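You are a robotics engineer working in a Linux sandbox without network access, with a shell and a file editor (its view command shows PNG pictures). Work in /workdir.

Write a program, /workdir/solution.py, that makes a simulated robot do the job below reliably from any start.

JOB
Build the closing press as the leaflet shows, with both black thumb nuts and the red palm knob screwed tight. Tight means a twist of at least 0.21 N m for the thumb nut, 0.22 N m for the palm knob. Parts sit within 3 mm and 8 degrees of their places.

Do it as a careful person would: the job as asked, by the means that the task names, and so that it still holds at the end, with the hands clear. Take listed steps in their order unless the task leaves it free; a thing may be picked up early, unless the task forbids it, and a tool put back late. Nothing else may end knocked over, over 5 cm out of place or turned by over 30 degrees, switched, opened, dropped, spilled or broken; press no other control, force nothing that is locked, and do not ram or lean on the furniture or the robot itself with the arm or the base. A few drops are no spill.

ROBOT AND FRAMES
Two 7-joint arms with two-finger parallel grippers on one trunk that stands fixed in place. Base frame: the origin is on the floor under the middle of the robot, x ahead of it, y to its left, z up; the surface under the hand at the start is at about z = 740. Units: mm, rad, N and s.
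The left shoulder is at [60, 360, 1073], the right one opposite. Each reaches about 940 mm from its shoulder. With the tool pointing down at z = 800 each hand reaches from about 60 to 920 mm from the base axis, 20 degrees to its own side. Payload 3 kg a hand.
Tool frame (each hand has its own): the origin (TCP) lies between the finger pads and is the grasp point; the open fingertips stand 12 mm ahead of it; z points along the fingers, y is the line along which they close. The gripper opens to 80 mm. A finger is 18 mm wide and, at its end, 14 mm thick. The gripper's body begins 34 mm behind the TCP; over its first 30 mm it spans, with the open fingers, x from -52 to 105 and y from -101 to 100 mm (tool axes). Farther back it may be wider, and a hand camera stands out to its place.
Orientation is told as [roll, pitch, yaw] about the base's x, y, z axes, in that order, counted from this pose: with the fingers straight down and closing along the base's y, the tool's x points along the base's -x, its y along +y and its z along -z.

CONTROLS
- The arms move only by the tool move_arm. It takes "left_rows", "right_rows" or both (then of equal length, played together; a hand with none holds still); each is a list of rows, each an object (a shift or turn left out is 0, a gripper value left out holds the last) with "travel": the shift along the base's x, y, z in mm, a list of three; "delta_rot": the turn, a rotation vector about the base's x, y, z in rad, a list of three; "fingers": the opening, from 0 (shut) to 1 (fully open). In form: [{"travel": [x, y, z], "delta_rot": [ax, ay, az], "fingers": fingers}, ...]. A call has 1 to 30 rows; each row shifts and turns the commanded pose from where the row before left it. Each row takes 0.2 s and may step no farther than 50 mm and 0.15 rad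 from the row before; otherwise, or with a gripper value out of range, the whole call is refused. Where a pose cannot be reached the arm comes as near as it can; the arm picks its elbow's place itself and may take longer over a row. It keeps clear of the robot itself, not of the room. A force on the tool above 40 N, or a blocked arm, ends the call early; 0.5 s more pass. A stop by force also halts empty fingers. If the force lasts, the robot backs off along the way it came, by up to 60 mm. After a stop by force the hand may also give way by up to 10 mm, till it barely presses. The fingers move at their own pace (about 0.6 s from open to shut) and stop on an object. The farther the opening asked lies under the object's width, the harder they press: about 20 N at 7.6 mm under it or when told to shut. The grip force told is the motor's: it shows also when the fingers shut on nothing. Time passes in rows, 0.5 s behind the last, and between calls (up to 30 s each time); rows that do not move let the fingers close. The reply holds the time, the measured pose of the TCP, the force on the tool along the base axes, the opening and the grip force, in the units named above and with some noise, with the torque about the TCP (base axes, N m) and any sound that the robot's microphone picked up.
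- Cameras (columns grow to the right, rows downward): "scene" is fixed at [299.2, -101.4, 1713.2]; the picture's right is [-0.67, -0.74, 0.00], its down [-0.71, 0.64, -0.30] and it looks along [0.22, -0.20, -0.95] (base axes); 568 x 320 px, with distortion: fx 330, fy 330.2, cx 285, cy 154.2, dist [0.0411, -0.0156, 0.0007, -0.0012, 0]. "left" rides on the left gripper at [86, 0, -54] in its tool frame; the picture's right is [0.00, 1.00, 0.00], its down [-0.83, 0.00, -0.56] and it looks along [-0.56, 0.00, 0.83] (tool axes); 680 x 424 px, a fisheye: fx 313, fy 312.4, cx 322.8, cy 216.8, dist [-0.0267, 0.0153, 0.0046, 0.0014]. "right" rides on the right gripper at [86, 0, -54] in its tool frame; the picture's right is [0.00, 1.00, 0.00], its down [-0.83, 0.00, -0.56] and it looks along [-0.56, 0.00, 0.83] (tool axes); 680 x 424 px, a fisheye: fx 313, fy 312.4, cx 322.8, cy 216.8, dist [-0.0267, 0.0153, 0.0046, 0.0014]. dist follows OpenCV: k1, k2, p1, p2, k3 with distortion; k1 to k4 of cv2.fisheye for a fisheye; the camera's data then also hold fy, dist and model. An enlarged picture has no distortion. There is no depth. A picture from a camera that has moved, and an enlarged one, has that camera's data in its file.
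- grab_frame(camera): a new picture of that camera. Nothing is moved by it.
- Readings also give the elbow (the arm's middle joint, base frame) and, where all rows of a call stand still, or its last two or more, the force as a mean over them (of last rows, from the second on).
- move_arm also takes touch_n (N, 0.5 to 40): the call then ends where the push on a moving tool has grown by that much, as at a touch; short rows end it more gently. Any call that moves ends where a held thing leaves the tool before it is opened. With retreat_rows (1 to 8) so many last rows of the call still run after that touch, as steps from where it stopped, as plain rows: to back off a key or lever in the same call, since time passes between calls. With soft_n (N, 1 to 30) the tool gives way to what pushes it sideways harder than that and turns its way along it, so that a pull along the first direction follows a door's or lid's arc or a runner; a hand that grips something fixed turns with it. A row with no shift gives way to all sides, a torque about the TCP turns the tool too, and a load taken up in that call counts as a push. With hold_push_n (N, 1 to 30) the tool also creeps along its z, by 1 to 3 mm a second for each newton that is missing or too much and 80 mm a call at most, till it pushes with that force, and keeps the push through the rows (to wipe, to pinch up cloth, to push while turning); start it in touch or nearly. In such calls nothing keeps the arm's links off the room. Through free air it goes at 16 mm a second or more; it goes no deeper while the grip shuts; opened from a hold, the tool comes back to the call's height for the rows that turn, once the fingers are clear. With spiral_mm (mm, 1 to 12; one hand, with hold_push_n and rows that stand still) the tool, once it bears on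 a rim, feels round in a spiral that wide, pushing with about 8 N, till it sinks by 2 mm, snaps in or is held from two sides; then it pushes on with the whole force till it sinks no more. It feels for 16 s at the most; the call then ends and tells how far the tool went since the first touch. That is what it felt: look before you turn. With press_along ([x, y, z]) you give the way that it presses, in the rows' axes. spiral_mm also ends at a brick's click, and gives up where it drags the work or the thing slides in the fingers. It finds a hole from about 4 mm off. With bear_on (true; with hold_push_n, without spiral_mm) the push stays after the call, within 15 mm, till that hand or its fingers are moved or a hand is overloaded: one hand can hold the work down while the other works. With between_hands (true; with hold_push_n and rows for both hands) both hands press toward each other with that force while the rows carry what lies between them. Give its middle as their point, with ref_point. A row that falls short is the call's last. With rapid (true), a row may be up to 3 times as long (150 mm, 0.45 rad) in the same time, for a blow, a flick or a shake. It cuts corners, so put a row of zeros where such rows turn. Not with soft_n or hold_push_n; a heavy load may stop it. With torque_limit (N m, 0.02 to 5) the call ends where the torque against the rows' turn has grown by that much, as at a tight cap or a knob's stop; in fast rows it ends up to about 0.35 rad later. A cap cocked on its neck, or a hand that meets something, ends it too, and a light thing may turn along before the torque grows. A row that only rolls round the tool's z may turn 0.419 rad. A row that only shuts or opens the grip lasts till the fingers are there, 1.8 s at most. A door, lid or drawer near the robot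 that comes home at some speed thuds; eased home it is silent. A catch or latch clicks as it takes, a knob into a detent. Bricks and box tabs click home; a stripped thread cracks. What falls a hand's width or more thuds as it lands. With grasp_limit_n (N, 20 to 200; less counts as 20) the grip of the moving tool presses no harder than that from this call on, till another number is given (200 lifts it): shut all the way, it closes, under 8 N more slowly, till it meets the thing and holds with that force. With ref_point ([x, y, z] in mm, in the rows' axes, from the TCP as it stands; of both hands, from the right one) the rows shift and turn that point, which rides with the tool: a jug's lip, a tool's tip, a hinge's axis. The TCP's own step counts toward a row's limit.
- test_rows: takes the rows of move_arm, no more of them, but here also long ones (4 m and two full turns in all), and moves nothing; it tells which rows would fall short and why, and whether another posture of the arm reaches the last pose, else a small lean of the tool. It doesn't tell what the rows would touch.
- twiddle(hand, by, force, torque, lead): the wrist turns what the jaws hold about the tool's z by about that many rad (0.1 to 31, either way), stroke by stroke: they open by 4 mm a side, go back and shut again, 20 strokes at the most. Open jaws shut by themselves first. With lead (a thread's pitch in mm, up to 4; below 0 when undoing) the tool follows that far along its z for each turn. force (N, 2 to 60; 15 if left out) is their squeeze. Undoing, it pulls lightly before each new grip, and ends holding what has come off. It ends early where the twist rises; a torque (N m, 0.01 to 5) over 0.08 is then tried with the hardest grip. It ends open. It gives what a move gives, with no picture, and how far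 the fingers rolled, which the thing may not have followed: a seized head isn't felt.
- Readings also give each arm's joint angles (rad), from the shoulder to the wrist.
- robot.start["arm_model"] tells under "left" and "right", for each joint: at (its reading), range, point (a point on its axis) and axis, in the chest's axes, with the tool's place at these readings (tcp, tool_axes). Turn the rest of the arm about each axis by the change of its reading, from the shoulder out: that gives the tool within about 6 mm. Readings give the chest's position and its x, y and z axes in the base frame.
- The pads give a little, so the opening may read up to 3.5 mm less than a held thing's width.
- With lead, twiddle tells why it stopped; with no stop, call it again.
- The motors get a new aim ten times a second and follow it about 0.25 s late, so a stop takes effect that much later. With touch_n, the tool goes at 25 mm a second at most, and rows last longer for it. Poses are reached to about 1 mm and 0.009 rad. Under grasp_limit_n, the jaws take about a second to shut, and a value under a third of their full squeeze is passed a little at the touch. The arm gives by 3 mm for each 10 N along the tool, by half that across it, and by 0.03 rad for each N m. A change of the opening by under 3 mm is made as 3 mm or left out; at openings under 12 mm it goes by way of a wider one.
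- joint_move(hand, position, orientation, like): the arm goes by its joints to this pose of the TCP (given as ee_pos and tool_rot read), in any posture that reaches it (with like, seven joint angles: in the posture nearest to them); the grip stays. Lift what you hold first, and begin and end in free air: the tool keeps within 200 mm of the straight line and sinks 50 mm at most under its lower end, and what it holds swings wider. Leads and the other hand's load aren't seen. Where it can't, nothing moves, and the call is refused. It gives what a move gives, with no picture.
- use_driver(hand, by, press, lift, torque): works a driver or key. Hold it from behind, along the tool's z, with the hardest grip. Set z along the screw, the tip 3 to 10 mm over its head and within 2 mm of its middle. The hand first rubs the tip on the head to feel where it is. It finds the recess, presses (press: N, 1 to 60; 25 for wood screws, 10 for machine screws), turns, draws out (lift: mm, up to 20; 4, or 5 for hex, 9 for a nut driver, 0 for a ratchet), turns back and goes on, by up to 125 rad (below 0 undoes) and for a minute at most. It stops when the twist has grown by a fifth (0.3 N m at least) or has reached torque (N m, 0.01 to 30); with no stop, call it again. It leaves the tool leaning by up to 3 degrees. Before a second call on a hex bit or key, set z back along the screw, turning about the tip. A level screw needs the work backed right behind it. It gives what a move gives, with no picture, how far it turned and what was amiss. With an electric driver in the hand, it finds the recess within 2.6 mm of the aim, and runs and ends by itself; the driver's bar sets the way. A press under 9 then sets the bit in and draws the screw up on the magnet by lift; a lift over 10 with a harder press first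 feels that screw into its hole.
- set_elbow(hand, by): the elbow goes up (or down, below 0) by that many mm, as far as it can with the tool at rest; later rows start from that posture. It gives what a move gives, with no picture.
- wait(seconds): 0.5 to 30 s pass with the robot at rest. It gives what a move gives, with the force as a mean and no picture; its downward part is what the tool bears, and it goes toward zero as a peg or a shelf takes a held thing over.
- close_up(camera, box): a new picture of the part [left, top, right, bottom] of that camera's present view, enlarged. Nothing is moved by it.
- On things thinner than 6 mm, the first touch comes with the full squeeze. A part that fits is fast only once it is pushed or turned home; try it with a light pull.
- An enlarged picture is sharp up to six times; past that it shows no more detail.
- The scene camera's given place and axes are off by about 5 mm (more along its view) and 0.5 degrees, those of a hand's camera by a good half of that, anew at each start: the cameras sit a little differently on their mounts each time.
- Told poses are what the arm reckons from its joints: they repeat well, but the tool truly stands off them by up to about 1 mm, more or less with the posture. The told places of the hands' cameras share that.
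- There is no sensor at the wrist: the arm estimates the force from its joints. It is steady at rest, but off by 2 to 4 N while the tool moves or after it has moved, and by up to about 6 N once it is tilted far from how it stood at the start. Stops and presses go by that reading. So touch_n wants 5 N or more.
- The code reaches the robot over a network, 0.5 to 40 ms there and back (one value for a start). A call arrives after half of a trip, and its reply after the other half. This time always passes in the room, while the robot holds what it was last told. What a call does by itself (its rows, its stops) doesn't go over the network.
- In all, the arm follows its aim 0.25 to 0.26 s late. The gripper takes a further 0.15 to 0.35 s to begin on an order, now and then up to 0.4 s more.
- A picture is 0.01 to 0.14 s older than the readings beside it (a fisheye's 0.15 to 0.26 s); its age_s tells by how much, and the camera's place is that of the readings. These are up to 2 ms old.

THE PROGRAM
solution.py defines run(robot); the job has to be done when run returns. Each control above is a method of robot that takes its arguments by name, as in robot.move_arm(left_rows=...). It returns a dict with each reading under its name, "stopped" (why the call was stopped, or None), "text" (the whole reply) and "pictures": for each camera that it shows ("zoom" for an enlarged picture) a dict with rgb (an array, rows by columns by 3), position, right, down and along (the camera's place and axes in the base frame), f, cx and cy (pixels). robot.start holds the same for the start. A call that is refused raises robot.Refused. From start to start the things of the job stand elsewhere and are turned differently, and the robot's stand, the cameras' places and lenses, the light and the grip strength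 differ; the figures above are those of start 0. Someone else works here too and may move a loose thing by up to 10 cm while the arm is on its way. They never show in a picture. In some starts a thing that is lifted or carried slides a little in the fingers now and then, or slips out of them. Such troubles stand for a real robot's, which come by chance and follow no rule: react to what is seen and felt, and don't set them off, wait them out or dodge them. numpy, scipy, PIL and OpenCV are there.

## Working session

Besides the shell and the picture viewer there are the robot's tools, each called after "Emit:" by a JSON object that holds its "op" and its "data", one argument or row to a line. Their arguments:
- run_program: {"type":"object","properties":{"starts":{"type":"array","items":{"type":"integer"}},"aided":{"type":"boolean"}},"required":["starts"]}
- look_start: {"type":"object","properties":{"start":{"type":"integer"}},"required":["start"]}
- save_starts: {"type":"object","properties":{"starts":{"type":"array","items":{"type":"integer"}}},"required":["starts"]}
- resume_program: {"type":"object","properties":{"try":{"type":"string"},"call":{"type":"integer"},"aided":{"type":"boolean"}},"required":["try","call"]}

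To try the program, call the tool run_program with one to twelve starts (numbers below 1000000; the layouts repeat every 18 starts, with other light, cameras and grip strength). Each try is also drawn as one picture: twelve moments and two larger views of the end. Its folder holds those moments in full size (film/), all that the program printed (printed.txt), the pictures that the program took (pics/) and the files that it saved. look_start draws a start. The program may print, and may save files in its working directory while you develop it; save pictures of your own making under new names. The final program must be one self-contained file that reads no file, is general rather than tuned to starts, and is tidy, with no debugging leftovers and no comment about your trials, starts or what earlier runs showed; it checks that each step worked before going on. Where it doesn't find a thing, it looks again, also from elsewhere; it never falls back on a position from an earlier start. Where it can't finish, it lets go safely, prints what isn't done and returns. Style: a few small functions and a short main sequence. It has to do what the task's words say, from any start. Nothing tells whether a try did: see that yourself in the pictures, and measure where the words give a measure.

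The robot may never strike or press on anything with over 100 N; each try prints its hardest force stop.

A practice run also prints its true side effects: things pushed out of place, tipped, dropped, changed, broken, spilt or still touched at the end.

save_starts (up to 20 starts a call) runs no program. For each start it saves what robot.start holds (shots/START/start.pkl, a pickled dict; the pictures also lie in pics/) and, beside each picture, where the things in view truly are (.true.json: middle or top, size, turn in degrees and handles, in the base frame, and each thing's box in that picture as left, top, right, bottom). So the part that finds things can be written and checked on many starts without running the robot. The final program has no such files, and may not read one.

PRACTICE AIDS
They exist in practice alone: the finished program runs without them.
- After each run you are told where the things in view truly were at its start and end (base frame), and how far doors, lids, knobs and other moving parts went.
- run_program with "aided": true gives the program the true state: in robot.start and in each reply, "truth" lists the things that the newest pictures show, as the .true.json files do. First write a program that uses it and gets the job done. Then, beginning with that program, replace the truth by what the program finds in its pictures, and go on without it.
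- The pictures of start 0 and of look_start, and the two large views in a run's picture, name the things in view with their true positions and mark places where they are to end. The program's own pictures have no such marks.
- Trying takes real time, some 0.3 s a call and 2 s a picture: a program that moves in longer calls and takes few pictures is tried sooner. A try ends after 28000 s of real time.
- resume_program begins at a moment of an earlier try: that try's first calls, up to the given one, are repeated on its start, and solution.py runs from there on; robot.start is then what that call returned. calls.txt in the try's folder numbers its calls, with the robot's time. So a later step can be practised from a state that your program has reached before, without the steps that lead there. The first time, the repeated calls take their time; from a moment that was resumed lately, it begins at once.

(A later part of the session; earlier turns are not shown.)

Emit:
{"op": "run_program", "data": {
  "starts": [2,7,9,12,13,16,21,22,23,32,33,26],
  "aided": true
}}

```text
start 2: the program ran to its end; ended at 44 s after 40 calls; force stops 0; side effects: none; picture: runs/011_start2/film.png
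truly, at the start (base frame, mm): press base middle [418.0, -299.0, 796.0], turned -100.0 degrees; die block middle [264.0, -266.0, 748.0], turned -93.0 degrees; ram plate middle [547.0, -278.0, 762.0], turned -88.0 degrees; keeper bar middle [351.0, -547.0, 745.0], turned -145.0 degrees; lock nest middle [390.0, -153.0, 753.0], turned -107.0 degrees; locating pin middle [403.0, -83.0, 759.0], turned 29.0 degrees; punch middle [389.0, -24.0, 762.0], turned 18.0 degrees; stop collar middle [448.0, -104.0, 754.0], turned 100.0 degrees; return spring middle [248.0, -393.0, 758.0], turned 154.0 degrees; lock nest middle [252.0, -21.0, 753.0], turned -96.0 degrees; locating pin middle [277.0, -168.0, 759.0], turned 169.0 degrees; punch middle [512.0, -51.0, 762.0], turned -60.0 degrees; stop collar middle [512.0, -133.0, 754.0], turned -165.0 degrees; return spring middle [298.0, -393.0, 758.0], turned -29.0 degrees; thumb nut middle [502.0, -480.0, 748.0], turned 36.0 degrees; thumb nut middle [544.0, -413.0, 748.0], turned -15.0 degrees
truly, at the end (base frame, mm): press base middle [418.0, -299.0, 796.0], turned -100.0 degrees; die block middle [264.0, -266.0, 748.0], turned -93.0 degrees; ram plate middle [547.0, -278.0, 762.0], turned -88.0 degrees; keeper bar middle [351.0, -547.0, 745.0], turned -145.0 degrees; lock nest middle [390.0, -153.0, 753.0], turned -107.0 degrees; locating pin middle [403.0, -83.0, 759.0], turned 29.0 degrees; punch middle [389.0, -24.0, 762.0], turned 18.0 degrees; stop collar middle [448.0, -104.0, 754.0], turned 100.0 degrees; return spring middle [248.0, -393.0, 758.0], turned 154.0 degrees; lock nest middle [252.0, -21.0, 753.0], turned -96.0 degrees; locating pin middle [277.0, -168.0, 759.0], turned 169.0 degrees; punch middle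 [512.0, -51.0, 762.0], turned -60.0 degrees; stop collar middle [512.0, -133.0, 754.0], turned -165.0 degrees; return spring middle [298.0, -393.0, 758.0], turned -29.0 degrees; thumb nut middle [502.0, -480.0, 748.0], turned 36.0 degrees; thumb nut middle [544.0, -413.0, 748.0], turned -15.0 degrees

start 7: the program ran to its end; ended at 45 s after 40 calls; force stops 0; side effects: none; picture: runs/011_start7/film.png
truly, at the start (base frame, mm): press base middle [695.0, -332.0, 796.0], turned -90.0 degrees; die block middle [547.0, -249.0, 748.0], turned 146.0 degrees; ram plate middle [811.0, -368.0, 762.0], turned 105.0 degrees; keeper bar middle [731.0, -514.0, 745.0], turned 28.0 degrees; lock nest middle [839.0, -184.0, 753.0], turned -82.0 degrees; locating pin middle [710.0, -121.0, 759.0], turned 177.0 degrees; punch middle [704.0, -152.0, 762.0], turned -13.0 degrees; stop collar middle [506.0, -116.0, 754.0], turned 89.0 degrees; return spring middle [627.0, -600.0, 758.0], turned -50.0 degrees; lock nest middle [788.0, -166.0, 753.0], turned -161.0 degrees; locating pin middle [535.0, -458.0, 759.0], turned -113.0 degrees; punch middle [595.0, -458.0, 762.0], turned -150.0 degrees; stop collar middle [745.0, -60.0, 754.0], turned -93.0 degrees; return spring middle [605.0, -323.0, 758.0], turned -96.0 degrees; thumb nut middle [778.0, -227.0, 748.0], turned -68.0 degrees; thumb nut middle [591.0, -533.0, 748.0], turned 169.0 degrees
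truly, at the end (base frame, mm): press base middle [695.0, -332.0, 796.0], turned -90.0 degrees; die block middle [547.0, -249.0, 748.0], turned 146.0 degrees; ram plate middle [811.0, -368.0, 762.0], turned 105.0 degrees; keeper bar middle [731.0, -514.0, 745.0], turned 28.0 degrees; lock nest middle [839.0, -184.0, 753.0], turned -82.0 degrees; locating pin middle [710.0, -121.0, 759.0], turned 177.0 degrees; punch middle [704.0, -152.0, 762.0], turned -13.0 degrees; stop collar middle [506.0, -116.0, 754.0], turned 89.0 degrees; return spring middle [627.0, -600.0, 758.0], turned -50.0 degrees; lock nest middle [788.0, -166.0, 753.0], turned -161.0 degrees; locating pin middle [535.0, -458.0, 759.0], turned -113.0 degrees; punch middle [595.0, -458.0, 762.0], turned -150.0 degrees; stop collar middle [745.0, -60.0, 754.0], turned -93.0 degrees; return spring middle [605.0, -323.0, 758.0], turned -96.0 degrees; thumb nut middle [778.0, -227.0, 748.0], turned -68.0 degrees; thumb nut middle [591.0, -533.0, 748.0], turned 169.0 degrees

start 9: the program ran to its end; ended at 45 s after 40 calls; force stops 0; side effects: none; picture: runs/011_start9/film.png
truly, at the start (base frame, mm): press base middle [539.0, -426.0, 796.0], turned -94.0 degrees; die block middle [421.0, -412.0, 748.0], turned 106.0 degrees; ram plate middle [680.0, -506.0, 762.0], turned -85.0 degrees; keeper bar middle [487.0, -611.0, 745.0], turned -18.0 degrees; lock nest middle [709.0, -247.0, 753.0], turned -19.0 degrees; locating pin middle [532.0, -275.0, 759.0], turned -65.0 degrees; punch middle [404.0, -313.0, 762.0], turned 35.0 degrees; stop collar middle [597.0, -271.0, 754.0], turned -137.0 degrees; return spring middle [366.0, -627.0, 758.0], turned 54.0 degrees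; lock nest middle [494.0, -682.0, 753.0], turned 94.0 degrees; locating pin middle [533.0, -184.0, 759.0], turned 146.0 degrees; punch middle [598.0, -603.0, 762.0], turned -8.0 degrees; stop collar middle [614.0, -168.0, 754.0], turned -37.0 degrees; return spring middle [507.0, -749.0, 758.0], turned 93.0 degrees; thumb nut middle [403.0, -695.0, 748.0], turned -115.0 degrees; thumb nut middle [601.0, -694.0, 748.0], turned 101.0 degrees
truly, at the end (base frame, mm): press base middle [539.0, -426.0, 796.0], turned -94.0 degrees; die block middle [421.0, -412.0, 748.0], turned 106.0 degrees; ram plate middle [680.0, -506.0, 762.0], turned -85.0 degrees; keeper bar middle [487.0, -611.0, 745.0], turned -18.0 degrees; lock nest middle [709.0, -247.0, 753.0], turned -19.0 degrees; locating pin middle [532.0, -275.0, 759.0], turned -65.0 degrees; punch middle [404.0, -313.0, 762.0], turned 35.0 degrees; stop collar middle [597.0, -271.0, 754.0], turned -137.0 degrees; return spring middle [366.0, -627.0, 758.0], turned 54.0 degrees; lock nest middle [494.0, -682.0, 753.0], turned 94.0 degrees; locating pin middle [533.0, -184.0, 759.0], turned 146.0 degrees; punch middle [598.0, -603.0, 762.0], turned -8.0 degrees; stop collar middle [614.0, -168.0, 754.0], turned -37.0 degrees; return spring middle [507.0, -749.0, 758.0], turned 93.0 degrees; thumb nut middle [403.0, -695.0, 748.0], turned -115.0 degrees; thumb nut middle [601.0, -694.0, 748.0], turned 101.0 degrees

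start 12: the program ran to its end; ended at 48 s after 40 calls; force stops 0; side effects: none; picture: runs/011_start12/film.png
truly, at the start (base frame, mm): press base middle [595.0, -390.0, 796.0], turned -90.0 degrees; die block middle [406.0, -185.0, 748.0], turned 87.0 degrees; ram plate middle [723.0, -516.0, 762.0], turned -120.0 degrees; keeper bar middle [484.0, -500.0, 745.0], turned -78.0 degrees; lock nest middle [774.0, -190.0, 753.0], turned 23.0 degrees; locating pin middle [658.0, -218.0, 759.0], turned 65.0 degrees; punch middle [592.0, -241.0, 762.0], turned -125.0 degrees; stop collar middle [657.0, -109.0, 754.0], turned 14.0 degrees; return spring middle [833.0, -665.0, 758.0], turned 139.0 degrees; lock nest middle [674.0, -170.0, 753.0], turned 49.0 degrees; locating pin middle [716.0, -165.0, 759.0], turned -59.0 degrees; punch middle [505.0, -380.0, 762.0], turned -100.0 degrees; stop collar middle [739.0, -281.0, 754.0], turned 174.0 degrees; return spring middle [614.0, -586.0, 758.0], turned -7.0 degrees; thumb nut middle [673.0, -348.0, 748.0], turned -12.0 degrees; thumb nut middle [750.0, -366.0, 748.0], turned 108.0 degrees
truly, at the end (base frame, mm): press base middle [595.0, -390.0, 796.0], turned -90.0 degrees; die block middle [406.0, -185.0, 748.0], turned 87.0 degrees; ram plate middle [723.0, -516.0, 762.0], turned -120.0 degrees; keeper bar middle [484.0, -500.0, 745.0], turned -78.0 degrees; lock nest middle [774.0, -190.0, 753.0], turned 23.0 degrees; locating pin middle [658.0, -218.0, 759.0], turned 65.0 degrees; punch middle [592.0, -241.0, 762.0], turned -125.0 degrees; stop collar middle [657.0, -109.0, 754.0], turned 14.0 degrees; return spring middle [833.0, -665.0, 758.0], turned 139.0 degrees; lock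 nest middle [674.0, -170.0, 753.0], turned 49.0 degrees; locating pin middle [716.0, -165.0, 759.0], turned -59.0 degrees; punch middle [505.0, -380.0, 762.0], turned -100.0 degrees; stop collar middle [739.0, -281.0, 754.0], turned 174.0 degrees; return spring middle [614.0, -586.0, 758.0], turned -7.0 degrees; thumb nut middle [673.0, -348.0, 748.0], turned -12.0 degrees; thumb nut middle [750.0, -366.0, 748.0], turned 108.0 degrees

start 13: the program ran to its end; ended at 44 s after 40 calls; force stops 0; side effects: none; picture: runs/011_start13/film.png
truly, at the start (base frame, mm): press base middle [683.0, -418.0, 796.0], turned -90.0 degrees; die block middle [547.0, -346.0, 748.0], turned -111.0 degrees; ram plate middle [780.0, -372.0, 762.0], turned -90.0 degrees; keeper bar middle [561.0, -505.0, 745.0], turned 3.0 degrees; lock nest middle [723.0, -244.0, 753.0], turned -12.0 degrees; locating pin middle [659.0, -276.0, 759.0], turned -158.0 degrees; punch middle [683.0, -242.0, 762.0], turned 140.0 degrees; stop collar middle [468.0, -239.0, 754.0], turned 31.0 degrees; return spring middle [433.0, -490.0, 758.0], turned -70.0 degrees; lock nest middle [672.0, -199.0, 753.0], turned 88.0 degrees; locating pin middle [557.0, -433.0, 759.0], turned 4.0 degrees; punch middle [460.0, -296.0, 762.0], turned 27.0 degrees; stop collar middle [571.0, -104.0, 754.0], turned 23.0 degrees; return spring middle [733.0, -634.0, 758.0], turned -80.0 degrees; thumb nut middle [817.0, -631.0, 748.0], turned 28.0 degrees; thumb nut middle [491.0, -584.0, 748.0], turned -59.0 degrees
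truly, at the end (base frame, mm): press base middle [683.0, -418.0, 796.0], turned -90.0 degrees; die block middle [547.0, -346.0, 748.0], turned -111.0 degrees; ram plate middle [780.0, -372.0, 762.0], turned -90.0 degrees; keeper bar middle [561.0, -505.0, 745.0], turned 3.0 degrees; lock nest middle [723.0, -244.0, 753.0], turned -12.0 degrees; locating pin middle [659.0, -276.0, 759.0], turned -158.0 degrees; punch middle [683.0, -242.0, 762.0], turned 140.0 degrees; stop collar middle [468.0, -239.0, 754.0], turned 31.0 degrees; return spring middle [433.0, -490.0, 758.0], turned -70.0 degrees; lock nest middle [672.0, -199.0, 753.0], turned 88.0 degrees; locating pin middle [557.0, -433.0, 759.0], turned 4.0 degrees; punch middle [460.0, -296.0, 762.0], turned 27.0 degrees; stop collar middle [571.0, -104.0, 754.0], turned 23.0 degrees; return spring middle [733.0, -634.0, 758.0], turned -80.0 degrees; thumb nut middle [817.0, -631.0, 748.0], turned 28.0 degrees; thumb nut middle [491.0, -584.0, 748.0], turned -59.0 degrees

start 16: the program ran to its end; ended at 46 s after 40 calls; force stops 0; side effects: none; picture: runs/011_start16/film.png
truly, at the start (base frame, mm): press base middle [515.0, -310.0, 796.0], turned -92.0 degrees; die block middle [347.0, -256.0, 748.0], turned -73.0 degrees; ram plate middle [615.0, -291.0, 762.0], turned -88.0 degrees; keeper bar middle [411.0, -381.0, 745.0], turned -157.0 degrees; lock nest middle [319.0, -106.0, 753.0], turned -173.0 degrees; locating pin middle [589.0, -133.0, 759.0], turned -86.0 degrees; punch middle [579.0, -94.0, 762.0], turned -84.0 degrees; stop collar middle [421.0, -230.0, 754.0], turned 53.0 degrees; return spring middle [415.0, -275.0, 758.0], turned -74.0 degrees; lock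 nest middle [523.0, -154.0, 753.0], turned 69.0 degrees; locating pin middle [636.0, -33.0, 759.0], turned 81.0 degrees; punch middle [432.0, -173.0, 762.0], turned -72.0 degrees; stop collar middle [364.0, -2.0, 754.0], turned -84.0 degrees; return spring middle [433.0, -453.0, 758.0], turned 32.0 degrees; thumb nut middle [609.0, -472.0, 748.0], turned -81.0 degrees; thumb nut middle [428.0, -558.0, 748.0], turned 42.0 degrees
truly, at the end (base frame, mm): press base middle [515.0, -310.0, 796.0], turned -92.0 degrees; die block middle [347.0, -256.0, 748.0], turned -73.0 degrees; ram plate middle [615.0, -291.0, 762.0], turned -88.0 degrees; keeper bar middle [411.0, -381.0, 745.0], turned -157.0 degrees; lock nest middle [319.0, -106.0, 753.0], turned -173.0 degrees; locating pin middle [589.0, -133.0, 759.0], turned -86.0 degrees; punch middle [579.0, -94.0, 762.0], turned -84.0 degrees; stop collar middle [421.0, -230.0, 754.0], turned 53.0 degrees; return spring middle [415.0, -275.0, 758.0], turned -74.0 degrees; lock nest middle [523.0, -154.0, 753.0], turned 69.0 degrees; locating pin middle [636.0, -33.0, 759.0], turned 81.0 degrees; punch middle [432.0, -173.0, 762.0], turned -72.0 degrees; stop collar middle [364.0, -2.0, 754.0], turned -84.0 degrees; return spring middle [433.0, -453.0, 758.0], turned 32.0 degrees; thumb nut middle [609.0, -472.0, 748.0], turned -81.0 degrees; thumb nut middle [428.0, -558.0, 748.0], turned 42.0 degrees

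start 21: the program ran to its end; ended at 46 s after 40 calls; force stops 0; side effects: none; picture: runs/011_start21/film.png
truly, at the start (base frame, mm): press base middle [526.0, -303.0, 796.0], turned -93.0 degrees; die block middle [358.0, -242.0, 748.0], turned -92.0 degrees; ram plate middle [642.0, -337.0, 762.0], turned -93.0 degrees; keeper bar middle [419.0, -517.0, 745.0], turned -138.0 degrees; lock nest middle [315.0, -60.0, 753.0], turned -69.0 degrees; locating pin middle [468.0, -116.0, 759.0], turned -140.0 degrees; punch middle [413.0, -311.0, 762.0], turned 1.0 degrees; stop collar middle [534.0, -129.0, 754.0], turned -91.0 degrees; return spring middle [299.0, -313.0, 758.0], turned -129.0 degrees; lock nest middle [604.0, -95.0, 753.0], turned -30.0 degrees; locating pin middle [535.0, -3.0, 759.0], turned -157.0 degrees; punch middle [408.0, -228.0, 762.0], turned 141.0 degrees; stop collar middle [636.0, -202.0, 754.0], turned -143.0 degrees; return spring middle [481.0, -471.0, 758.0], turned 60.0 degrees; thumb nut middle [387.0, -382.0, 748.0], turned -69.0 degrees; thumb nut middle [345.0, -470.0, 748.0], turned -176.0 degrees
truly, at the end (base frame, mm): press base middle [526.0, -303.0, 796.0], turned -93.0 degrees; die block middle [358.0, -242.0, 748.0], turned -92.0 degrees; ram plate middle [642.0, -337.0, 762.0], turned -93.0 degrees; keeper bar middle [419.0, -517.0, 745.0], turned -138.0 degrees; lock nest middle [315.0, -60.0, 753.0], turned -69.0 degrees; locating pin middle [468.0, -116.0, 759.0], turned -140.0 degrees; punch middle [413.0, -311.0, 762.0], turned 1.0 degrees; stop collar middle [534.0, -129.0, 754.0], turned -91.0 degrees; return spring middle [299.0, -313.0, 758.0], turned -129.0 degrees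; lock nest middle [604.0, -95.0, 753.0], turned -30.0 degrees; locating pin middle [535.0, -3.0, 759.0], turned -157.0 degrees; punch middle [408.0, -228.0, 762.0], turned 141.0 degrees; stop collar middle [636.0, -202.0, 754.0], turned -143.0 degrees; return spring middle [481.0, -471.0, 758.0], turned 60.0 degrees; thumb nut middle [387.0, -382.0, 748.0], turned -69.0 degrees; thumb nut middle [345.0, -470.0, 748.0], turned -176.0 degrees

start 22: the program ran to its end; ended at 45 s after 40 calls; force stops 0; side effects: none; picture: runs/011_start22/film.png
truly, at the start (base frame, mm): press base middle [495.0, -290.0, 796.0], turned -90.0 degrees; die block middle [353.0, -302.0, 748.0], turned -92.0 degrees; ram plate middle [621.0, -296.0, 762.0], turned -89.0 degrees; keeper bar middle [480.0, -452.0, 745.0], turned -134.0 degrees; lock nest middle [302.0, -53.0, 753.0], turned 56.0 degrees; locating pin middle [538.0, -136.0, 759.0], turned 173.0 degrees; punch middle [370.0, -178.0, 762.0], turned -21.0 degrees; stop collar middle [618.0, -126.0, 754.0], turned 30.0 degrees; return spring middle [490.0, -529.0, 758.0], turned 95.0 degrees; lock nest middle [665.0, -295.0, 753.0], turned 89.0 degrees; locating pin middle [328.0, -134.0, 759.0], turned -154.0 degrees; punch middle [394.0, -397.0, 762.0], turned 56.0 degrees; stop collar middle [571.0, -285.0, 754.0], turned 178.0 degrees; return spring middle [418.0, -522.0, 758.0], turned 105.0 degrees; thumb nut middle [384.0, -462.0, 748.0], turned 42.0 degrees; thumb nut middle [631.0, -539.0, 748.0], turned -168.0 degrees
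truly, at the end (base frame, mm): press base middle [495.0, -290.0, 796.0], turned -90.0 degrees; die block middle [353.0, -302.0, 748.0], turned -92.0 degrees; ram plate middle [621.0, -296.0, 762.0], turned -89.0 degrees; keeper bar middle [480.0, -452.0, 745.0], turned -134.0 degrees; lock nest middle [302.0, -53.0, 753.0], turned 56.0 degrees; locating pin middle [538.0, -136.0, 759.0], turned 173.0 degrees; punch middle [370.0, -178.0, 762.0], turned -21.0 degrees; stop collar middle [618.0, -126.0, 754.0], turned 30.0 degrees; return spring middle [490.0, -529.0, 758.0], turned 95.0 degrees; lock nest middle [665.0, -295.0, 753.0], turned 89.0 degrees; locating pin middle [328.0, -134.0, 759.0], turned -154.0 degrees; punch middle [394.0, -397.0, 762.0], turned 56.0 degrees; stop collar middle [571.0, -285.0, 754.0], turned 178.0 degrees; return spring middle [418.0, -522.0, 758.0], turned 105.0 degrees; thumb nut middle [384.0, -462.0, 748.0], turned 42.0 degrees; thumb nut middle [631.0, -539.0, 748.0], turned -168.0 degrees

start 23: the program ran to its end; ended at 46 s after 40 calls; force stops 0; side effects: none; picture: runs/011_start23/film.png
truly, at the start (base frame, mm): press base middle [604.0, -320.0, 796.0], turned -98.0 degrees; die block middle [414.0, -108.0, 748.0], turned -91.0 degrees; ram plate middle [724.0, -340.0, 762.0], turned -103.0 degrees; keeper bar middle [499.0, -266.0, 745.0], turned 177.0 degrees; lock nest middle [589.0, -128.0, 753.0], turned 154.0 degrees; locating pin middle [710.0, -174.0, 759.0], turned 35.0 degrees; punch middle [424.0, -212.0, 762.0], turned -54.0 degrees; stop collar middle [487.0, -414.0, 754.0], turned 114.0 degrees; return spring middle [745.0, -506.0, 758.0], turned 149.0 degrees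; lock nest middle [729.0, -129.0, 753.0], turned 86.0 degrees; locating pin middle [512.0, -323.0, 759.0], turned -122.0 degrees; punch middle [465.0, -330.0, 762.0], turned 118.0 degrees; stop collar middle [676.0, -132.0, 754.0], turned -8.0 degrees; return spring middle [472.0, -510.0, 758.0], turned -137.0 degrees; thumb nut middle [811.0, -566.0, 748.0], turned -175.0 degrees; thumb nut middle [561.0, -514.0, 748.0], turned -55.0 degrees
truly, at the end (base frame, mm): press base middle [604.0, -320.0, 796.0], turned -98.0 degrees; die block middle [414.0, -108.0, 748.0], turned -91.0 degrees; ram plate middle [724.0, -340.0, 762.0], turned -103.0 degrees; keeper bar middle [499.0, -266.0, 745.0], turned 177.0 degrees; lock nest middle [589.0, -128.0, 753.0], turned 154.0 degrees; locating pin middle [710.0, -174.0, 759.0], turned 35.0 degrees; punch middle [424.0, -212.0, 762.0], turned -54.0 degrees; stop collar middle [487.0, -414.0, 754.0], turned 114.0 degrees; return spring middle [745.0, -506.0, 758.0], turned 149.0 degrees; lock nest middle [729.0, -129.0, 753.0], turned 86.0 degrees; locating pin middle [512.0, -323.0, 759.0], turned -122.0 degrees; punch middle [465.0, -330.0, 762.0], turned 118.0 degrees; stop collar middle [676.0, -132.0, 754.0], turned -8.0 degrees; return spring middle [472.0, -510.0, 758.0], turned -137.0 degrees; thumb nut middle [811.0, -566.0, 748.0], turned -175.0 degrees; thumb nut middle [561.0, -514.0, 748.0], turned -55.0 degrees

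start 32: the program ran to its end; ended at 45 s after 40 calls; force stops 0; side effects: none; picture: runs/011_start32/film.png
truly, at the start (base frame, mm): press base middle [544.0, -341.0, 796.0], turned -88.0 degrees; die block middle [381.0, -369.0, 748.0], turned -89.0 degrees; ram plate middle [656.0, -208.0, 762.0], turned -81.0 degrees; keeper bar middle [496.0, -554.0, 745.0], turned -66.0 degrees; lock nest middle [388.0, -267.0, 753.0], turned 179.0 degrees; locating pin middle [536.0, -140.0, 759.0], turned -32.0 degrees; punch middle [594.0, -127.0, 762.0], turned -39.0 degrees; stop collar middle [582.0, -514.0, 754.0], turned -46.0 degrees; return spring middle [702.0, -447.0, 758.0], turned 16.0 degrees; lock nest middle [430.0, -416.0, 753.0], turned 172.0 degrees; locating pin middle [521.0, -490.0, 759.0], turned -57.0 degrees; punch middle [430.0, -233.0, 762.0], turned 50.0 degrees; stop collar middle [369.0, -23.0, 754.0], turned 11.0 degrees; return spring middle [425.0, -533.0, 758.0], turned -170.0 degrees; thumb nut middle [654.0, -357.0, 748.0], turned -35.0 degrees; thumb nut middle [751.0, -602.0, 748.0], turned -4.0 degrees
truly, at the end (base frame, mm): press base middle [544.0, -341.0, 796.0], turned -88.0 degrees; die block middle [381.0, -369.0, 748.0], turned -89.0 degrees; ram plate middle [656.0, -208.0, 762.0], turned -81.0 degrees; keeper bar middle [496.0, -554.0, 745.0], turned -66.0 degrees; lock nest middle [388.0, -267.0, 753.0], turned 179.0 degrees; locating pin middle [536.0, -140.0, 759.0], turned -32.0 degrees; punch middle [594.0, -127.0, 762.0], turned -39.0 degrees; stop collar middle [582.0, -514.0, 754.0], turned -46.0 degrees; return spring middle [702.0, -447.0, 758.0], turned 16.0 degrees; lock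 nest middle [430.0, -416.0, 753.0], turned 172.0 degrees; locating pin middle [521.0, -490.0, 759.0], turned -57.0 degrees; punch middle [430.0, -233.0, 762.0], turned 50.0 degrees; stop collar middle [369.0, -23.0, 754.0], turned 11.0 degrees; return spring middle [425.0, -533.0, 758.0], turned -170.0 degrees; thumb nut middle [654.0, -357.0, 748.0], turned -35.0 degrees; thumb nut middle [751.0, -602.0, 748.0], turned -4.0 degrees

start 33: the program ran to its end; ended at 46 s after 40 calls; force stops 0; side effects: none; picture: runs/011_start33/film.png
truly, at the start (base frame, mm): press base middle [595.0, -340.0, 796.0], turned -90.0 degrees; die block middle [463.0, -338.0, 748.0], turned -3.0 degrees; ram plate middle [696.0, -371.0, 762.0], turned -78.0 degrees; keeper bar middle [514.0, -494.0, 745.0], turned 34.0 degrees; lock nest middle [548.0, -73.0, 753.0], turned 158.0 degrees; locating pin middle [646.0, -167.0, 759.0], turned -91.0 degrees; punch middle [511.0, -279.0, 762.0], turned 129.0 degrees; stop collar middle [636.0, -127.0, 754.0], turned 72.0 degrees; return spring middle [796.0, -341.0, 758.0], turned 65.0 degrees; lock nest middle [461.0, -227.0, 753.0], turned 129.0 degrees; locating pin middle [578.0, -196.0, 759.0], turned -46.0 degrees; punch middle [417.0, -236.0, 762.0], turned 100.0 degrees; stop collar middle [691.0, -108.0, 754.0], turned 24.0 degrees; return spring middle [503.0, -618.0, 758.0], turned -14.0 degrees; thumb nut middle [586.0, -511.0, 748.0], turned 113.0 degrees; thumb nut middle [731.0, -563.0, 748.0], turned -25.0 degrees
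truly, at the end (base frame, mm): press base middle [595.0, -340.0, 796.0], turned -90.0 degrees; die block middle [463.0, -338.0, 748.0], turned -3.0 degrees; ram plate middle [696.0, -371.0, 762.0], turned -78.0 degrees; keeper bar middle [514.0, -494.0, 745.0], turned 34.0 degrees; lock nest middle [548.0, -73.0, 753.0], turned 158.0 degrees; locating pin middle [646.0, -167.0, 759.0], turned -91.0 degrees; punch middle [511.0, -279.0, 762.0], turned 129.0 degrees; stop collar middle [636.0, -127.0, 754.0], turned 72.0 degrees; return spring middle [796.0, -341.0, 758.0], turned 65.0 degrees; lock nest middle [461.0, -227.0, 753.0], turned 129.0 degrees; locating pin middle [578.0, -196.0, 759.0], turned -46.0 degrees; punch middle [417.0, -236.0, 762.0], turned 100.0 degrees; stop collar middle [691.0, -108.0, 754.0], turned 24.0 degrees; return spring middle [503.0, -618.0, 758.0], turned -14.0 degrees; thumb nut middle [586.0, -511.0, 748.0], turned 113.0 degrees; thumb nut middle [731.0, -563.0, 748.0], turned -25.0 degrees

start 26: the program ran to its end; ended at 46 s after 40 calls; force stops 0; side effects: none; picture: runs/011_start26/film.png
truly, at the start (base frame, mm): press base middle [643.0, -343.0, 796.0], turned -83.0 degrees; die block middle [506.0, -274.0, 748.0], turned -113.0 degrees; ram plate middle [744.0, -361.0, 762.0], turned -92.0 degrees; keeper bar middle [544.0, -497.0, 745.0], turned 106.0 degrees; lock nest middle [705.0, -153.0, 753.0], turned 54.0 degrees; locating pin middle [733.0, -58.0, 759.0], turned -143.0 degrees; punch middle [629.0, -93.0, 762.0], turned -117.0 degrees; stop collar middle [465.0, -179.0, 754.0], turned 32.0 degrees; return spring middle [746.0, -612.0, 758.0], turned 74.0 degrees; lock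 nest middle [680.0, -205.0, 753.0], turned -180.0 degrees; locating pin middle [516.0, -53.0, 759.0], turned -90.0 degrees; punch middle [470.0, -94.0, 762.0], turned -109.0 degrees; stop collar middle [780.0, -213.0, 754.0], turned -43.0 degrees; return spring middle [799.0, -566.0, 758.0], turned 141.0 degrees; thumb nut middle [750.0, -509.0, 748.0], turned 127.0 degrees; thumb nut middle [498.0, -582.0, 748.0], turned -143.0 degrees
truly, at the end (base frame, mm): press base middle [643.0, -343.0, 796.0], turned -83.0 degrees; die block middle [506.0, -274.0, 748.0], turned -113.0 degrees; ram plate middle [744.0, -361.0, 762.0], turned -92.0 degrees; keeper bar middle [544.0, -497.0, 745.0], turned 106.0 degrees; lock nest middle [705.0, -153.0, 753.0], turned 54.0 degrees; locating pin middle [733.0, -58.0, 759.0], turned -143.0 degrees; punch middle [629.0, -93.0, 762.0], turned -117.0 degrees; stop collar middle [465.0, -179.0, 754.0], turned 32.0 degrees; return spring middle [746.0, -612.0, 758.0], turned 74.0 degrees; lock nest middle [680.0, -205.0, 753.0], turned -180.0 degrees; locating pin middle [516.0, -53.0, 759.0], turned -90.0 degrees; punch middle [470.0, -94.0, 762.0], turned -109.0 degrees; stop collar middle [780.0, -213.0, 754.0], turned -43.0 degrees; return spring middle [799.0, -566.0, 758.0], turned 141.0 degrees; thumb nut middle [750.0, -509.0, 748.0], turned 127.0 degrees; thumb nut middle [498.0, -582.0, 748.0], turned -143.0 degrees
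```

```bash
cd /workdir; grep -h "row" runs/011*/log.txt | cut -c1-250 | head; cat runs/011_start2/log.txt | cut -c1-100
```

```text
[-2.7 60.4 -0.9] [-0.349, 1.166, 0.024, 0.436, -0.14, 1.869, -0.353] ['row 4 (row 4: the arm is stretched; short by 21.0 mm and 0.0 rad)']
[ -50.9 -106.9    0.4] [0.216, 1.21, -0.044, 0.351, -0.028, 1.899, -0.208] ['row 7 (row 7: the arm is stretched; short by 40.0 mm and 0.14 rad)']
[-53.4 -56.5   0. ] [-0.197, 1.182, -0.148, 0.422, -0.066, 1.796, -0.677] ['row 4 (row 4: the arm is stretched; short by 11.0 mm and 0.0 rad)']
[-5.530e+01  1.343e+02 -1.000e-01] [-0.206, 1.171, -0.15, 0.445, -0.068, 1.782, -0.688] ['row 1 (row 1: the arm is stretched; short by 31.0 mm and 0.0 rad)']
[-23.3 -48.1   1.1] [0.291, 1.175, 0.389, 0.445, -0.262, 1.878, 0.291] ['row 8 (row 8: the arm is stretched; short by 14.0 mm and 0.052 rad)']
[-39.7 -84.8   0.6] [0.243, 1.178, 0.326, 0.426, -0.276, 1.892, 0.063] ['row 7 (row 7: the arm is stretched; short by 15.0 mm and 0.052 rad)']
[-41.3  -4.6  -0.1] [-0.34, 1.155, 0.01, 0.466, -0.213, 1.787, -0.672] ['row 4 (row 4: the arm is stretched; short by 41.0 mm and 0.0 rad)']
[-13.7 -27.1   0.3] [0.274, 1.157, 0.394, 0.485, -0.239, 1.855, 0.37] ['row 9 (row 9: the arm is stretched; short by 30.0 mm and 0.105 rad)']
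[ -70.3 -148.3   -0.4] [0.218, 1.19, 0.246, 0.4, -0.307, 1.878, -0.253] ['row 5 (row 5: the arm is stretched; short by 8.0 mm and 0.017 rad)']
[-72.9   1.2   0.5] [-0.258, 1.112, -0.122, 0.557, -0.138, 1.681, -0.881] ['row 2 (row 2: the arm is stretched; short by 30.0 mm and 0.0 rad)']
[-0.6 -0.7  0. ] [-0.236, -0.602, 0.274, 2.524, 0.152, 1.351, -0.066] []
[-0.  -0.5 -0.1] [-0.216, -0.335, 0.356, 2.555, 0.159, 1.257, 0.024] []
[-0.3 -0.8  0.1] [-0.138, -0.469, 0.424, 2.988, 0.33, 0.611, -0.028] []
[-0.2 -1.3 -0.5] [-0.471, -0.328, 0.864, 2.789, 0.435, 0.616, 1.504] []
[ 0.3 -1.  -0. ] [-0.204, -0.265, 0.565, 2.8, 0.264, 0.581, 0.124] []
[-0.  -1.  -0.4] [-0.12, -0.284, 0.154, 2.857, 0.084, 0.572, -1.543] []
[ 0.1 -1.7 -0. ] [0.093, -0.112, 0.021, 2.674, -0.002, 0.579, -2.784] []
[ 0.1 -0.9  0.3] [-0.202, -0.384, 0.431, 2.709, -0.12, 0.953, -0.934] []
[-0.3 -0.6 -0.8] [0.072, 0.559, 0.604, 1.628, -0.098, 1.328, 0.686] []
[ 0.1 -1.   0. ] [-0.215, 0.272, 0.522, 1.984, -0.026, 1.255, 0.328] []
[ 0.  -0.7 -0.4] [-0.408, 0.194, 0.351, 2.059, -0.086, 1.251, -0.009] []
[-0.2 -0.8  0.1] [-0.621, 0.321, 0.239, 1.874, -0.211, 1.29, -0.29] []
[-0.2 -0.3  0.4] [-0.703, -0.084, 0.159, 2.409, -0.183, 1.124, -0.442] []
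[-0.2 -0.4  0.5] [-0.501, -0.293, 0.401, 2.601, 0.073, 1.161, -0.175] []
[-0.5 -0.5  0.1] [-0.257, -0.227, 0.634, 2.512, 0.272, 1.164, 0.192] []
[-0.2 -0.5  0. ] [-0.059, 0.164, 0.815, 2.173, 0.136, 1.115, 0.689] []
[ 0.2 -1.4  0.1] [-0.014, -0.086, 0.873, 2.384, 0.372, 1.08, 0.63] []
[ 0.  -1.2 -0.5] [-0.103, -0.517, 0.588, 2.745, 0.435, 1.216, 0.147] []
[-0.1 -1.  -0.1] [-0.393, -0.588, 0.279, 2.854, 0.099, 1.208, -0.237] []
[-0.2 -1.1 -0.2] [-0.698, -0.297, 0.035, 2.641, -0.227, 1.089, -0.529] []
```

```bash
cd /workdir
cat > data.py <<'EOF'
import pickle,json,glob,numpy as np,cv2
np.set_printoptions(precision=2,suppress=True,linewidth=170)
S11=[2,7,9,12,13,16,21,22,23,32,33,26]
def truth(s):
    T={}
    for c in ('scene','left','right'):
        for t in json.load(open(f'/workdir/shots/{s%18}/pics/000_{c}.true.json'))['things']: T[(t['name'],tuple(t['centre']))]=t
    return [t for k,t in sorted(T.items())]
def pk(s,n,run='011'): return pickle.load(open(f'/workdir/runs/{run}_start{s}/{n}.pkl','rb'))
def gam(im,g=0.7): return (255*(np.clip(im,0,255)/255.)**g).astype(np.uint8)
EOF
cat > v0.py <<'EOF'
from data import *
import sys,time
class View:
    def __init__(s,p):
        s.p=p; s.pos=p['position']; s.C=np.array([p['right'],p['down'],p['along']]).T
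        rgb=p['rgb'].astype(np.float32)
        h,w=rgb.shape[:2]; yy,xx=np.mgrid[:h,:w]
        m=(np.hypot(xx-p['cx'],yy-p['cy'])<335)&(yy<385)&~((yy>292)&(abs(xx-p['cx'])>95))
        s.mask=m.astype(np.float32); s.rgb=rgb
    def project(s,P):
        v=(P-s.pos)@s.C; p=s.p; r=np.hypot(v[...,0],v[...,1])+1e-9; th=np.arctan2(r,v[...,2]); k=p['dist']; t2=th*th
        d=th*(1+t2*(k[0]+t2*(k[1]+t2*(k[2]+t2*k[3]))))/r
        return np.stack([p['cx']+p['f']*d*v[...,0],p['cy']+p['fy']*d*v[...,1]],-1)
def ortho(v,img,x0,y0,nx,ny,res,z):
    k=8; X,Y=np.meshgrid(x0+res*((np.arange(-1,nx//k+1)+.5)*k-.5),y0+res*((np.arange(-1,ny//k+1)+.5)*k-.5),indexing='ij')
    u=v.project(np.stack([X,Y,0*X+z],-1)).astype(np.float32); u=cv2.resize(u,None,fx=k,fy=k)[k:-k,k:-k]
    return [cv2.remap(i,u,None,cv2.INTER_LINEAR) for i in img]
if __name__=='__main__':
  out=[]
  for s in (16,26):
    B=[t for t in truth(s) if t['name']=='press base'][0]['centre']
    V=[View(pk(s,'s%02d'%i)) for i in range(12)]
    row=[]
    for z in (740,778):
        I=[ortho(v,[v.rgb,v.mask],B[0]-300,B[1]-400,640,880,1,z) for v in V]
        W=sum(m for i,m in I); M=sum(i*m[...,None] for i,m in I)/(W[...,None]+1e-6)
        row.append(gam(M[::-1,::-1,::-1]*200/np.percentile(M,95),0.8))
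    out.append(np.hstack(row)); print(np.percentile(W,[5,25,50,75]))
  cv2.imwrite('pics/t.png',np.vstack(out))
EOF
python3 v0.py
```

```text
[1. 3. 5. 7.]
[0. 2. 5. 7.]
```

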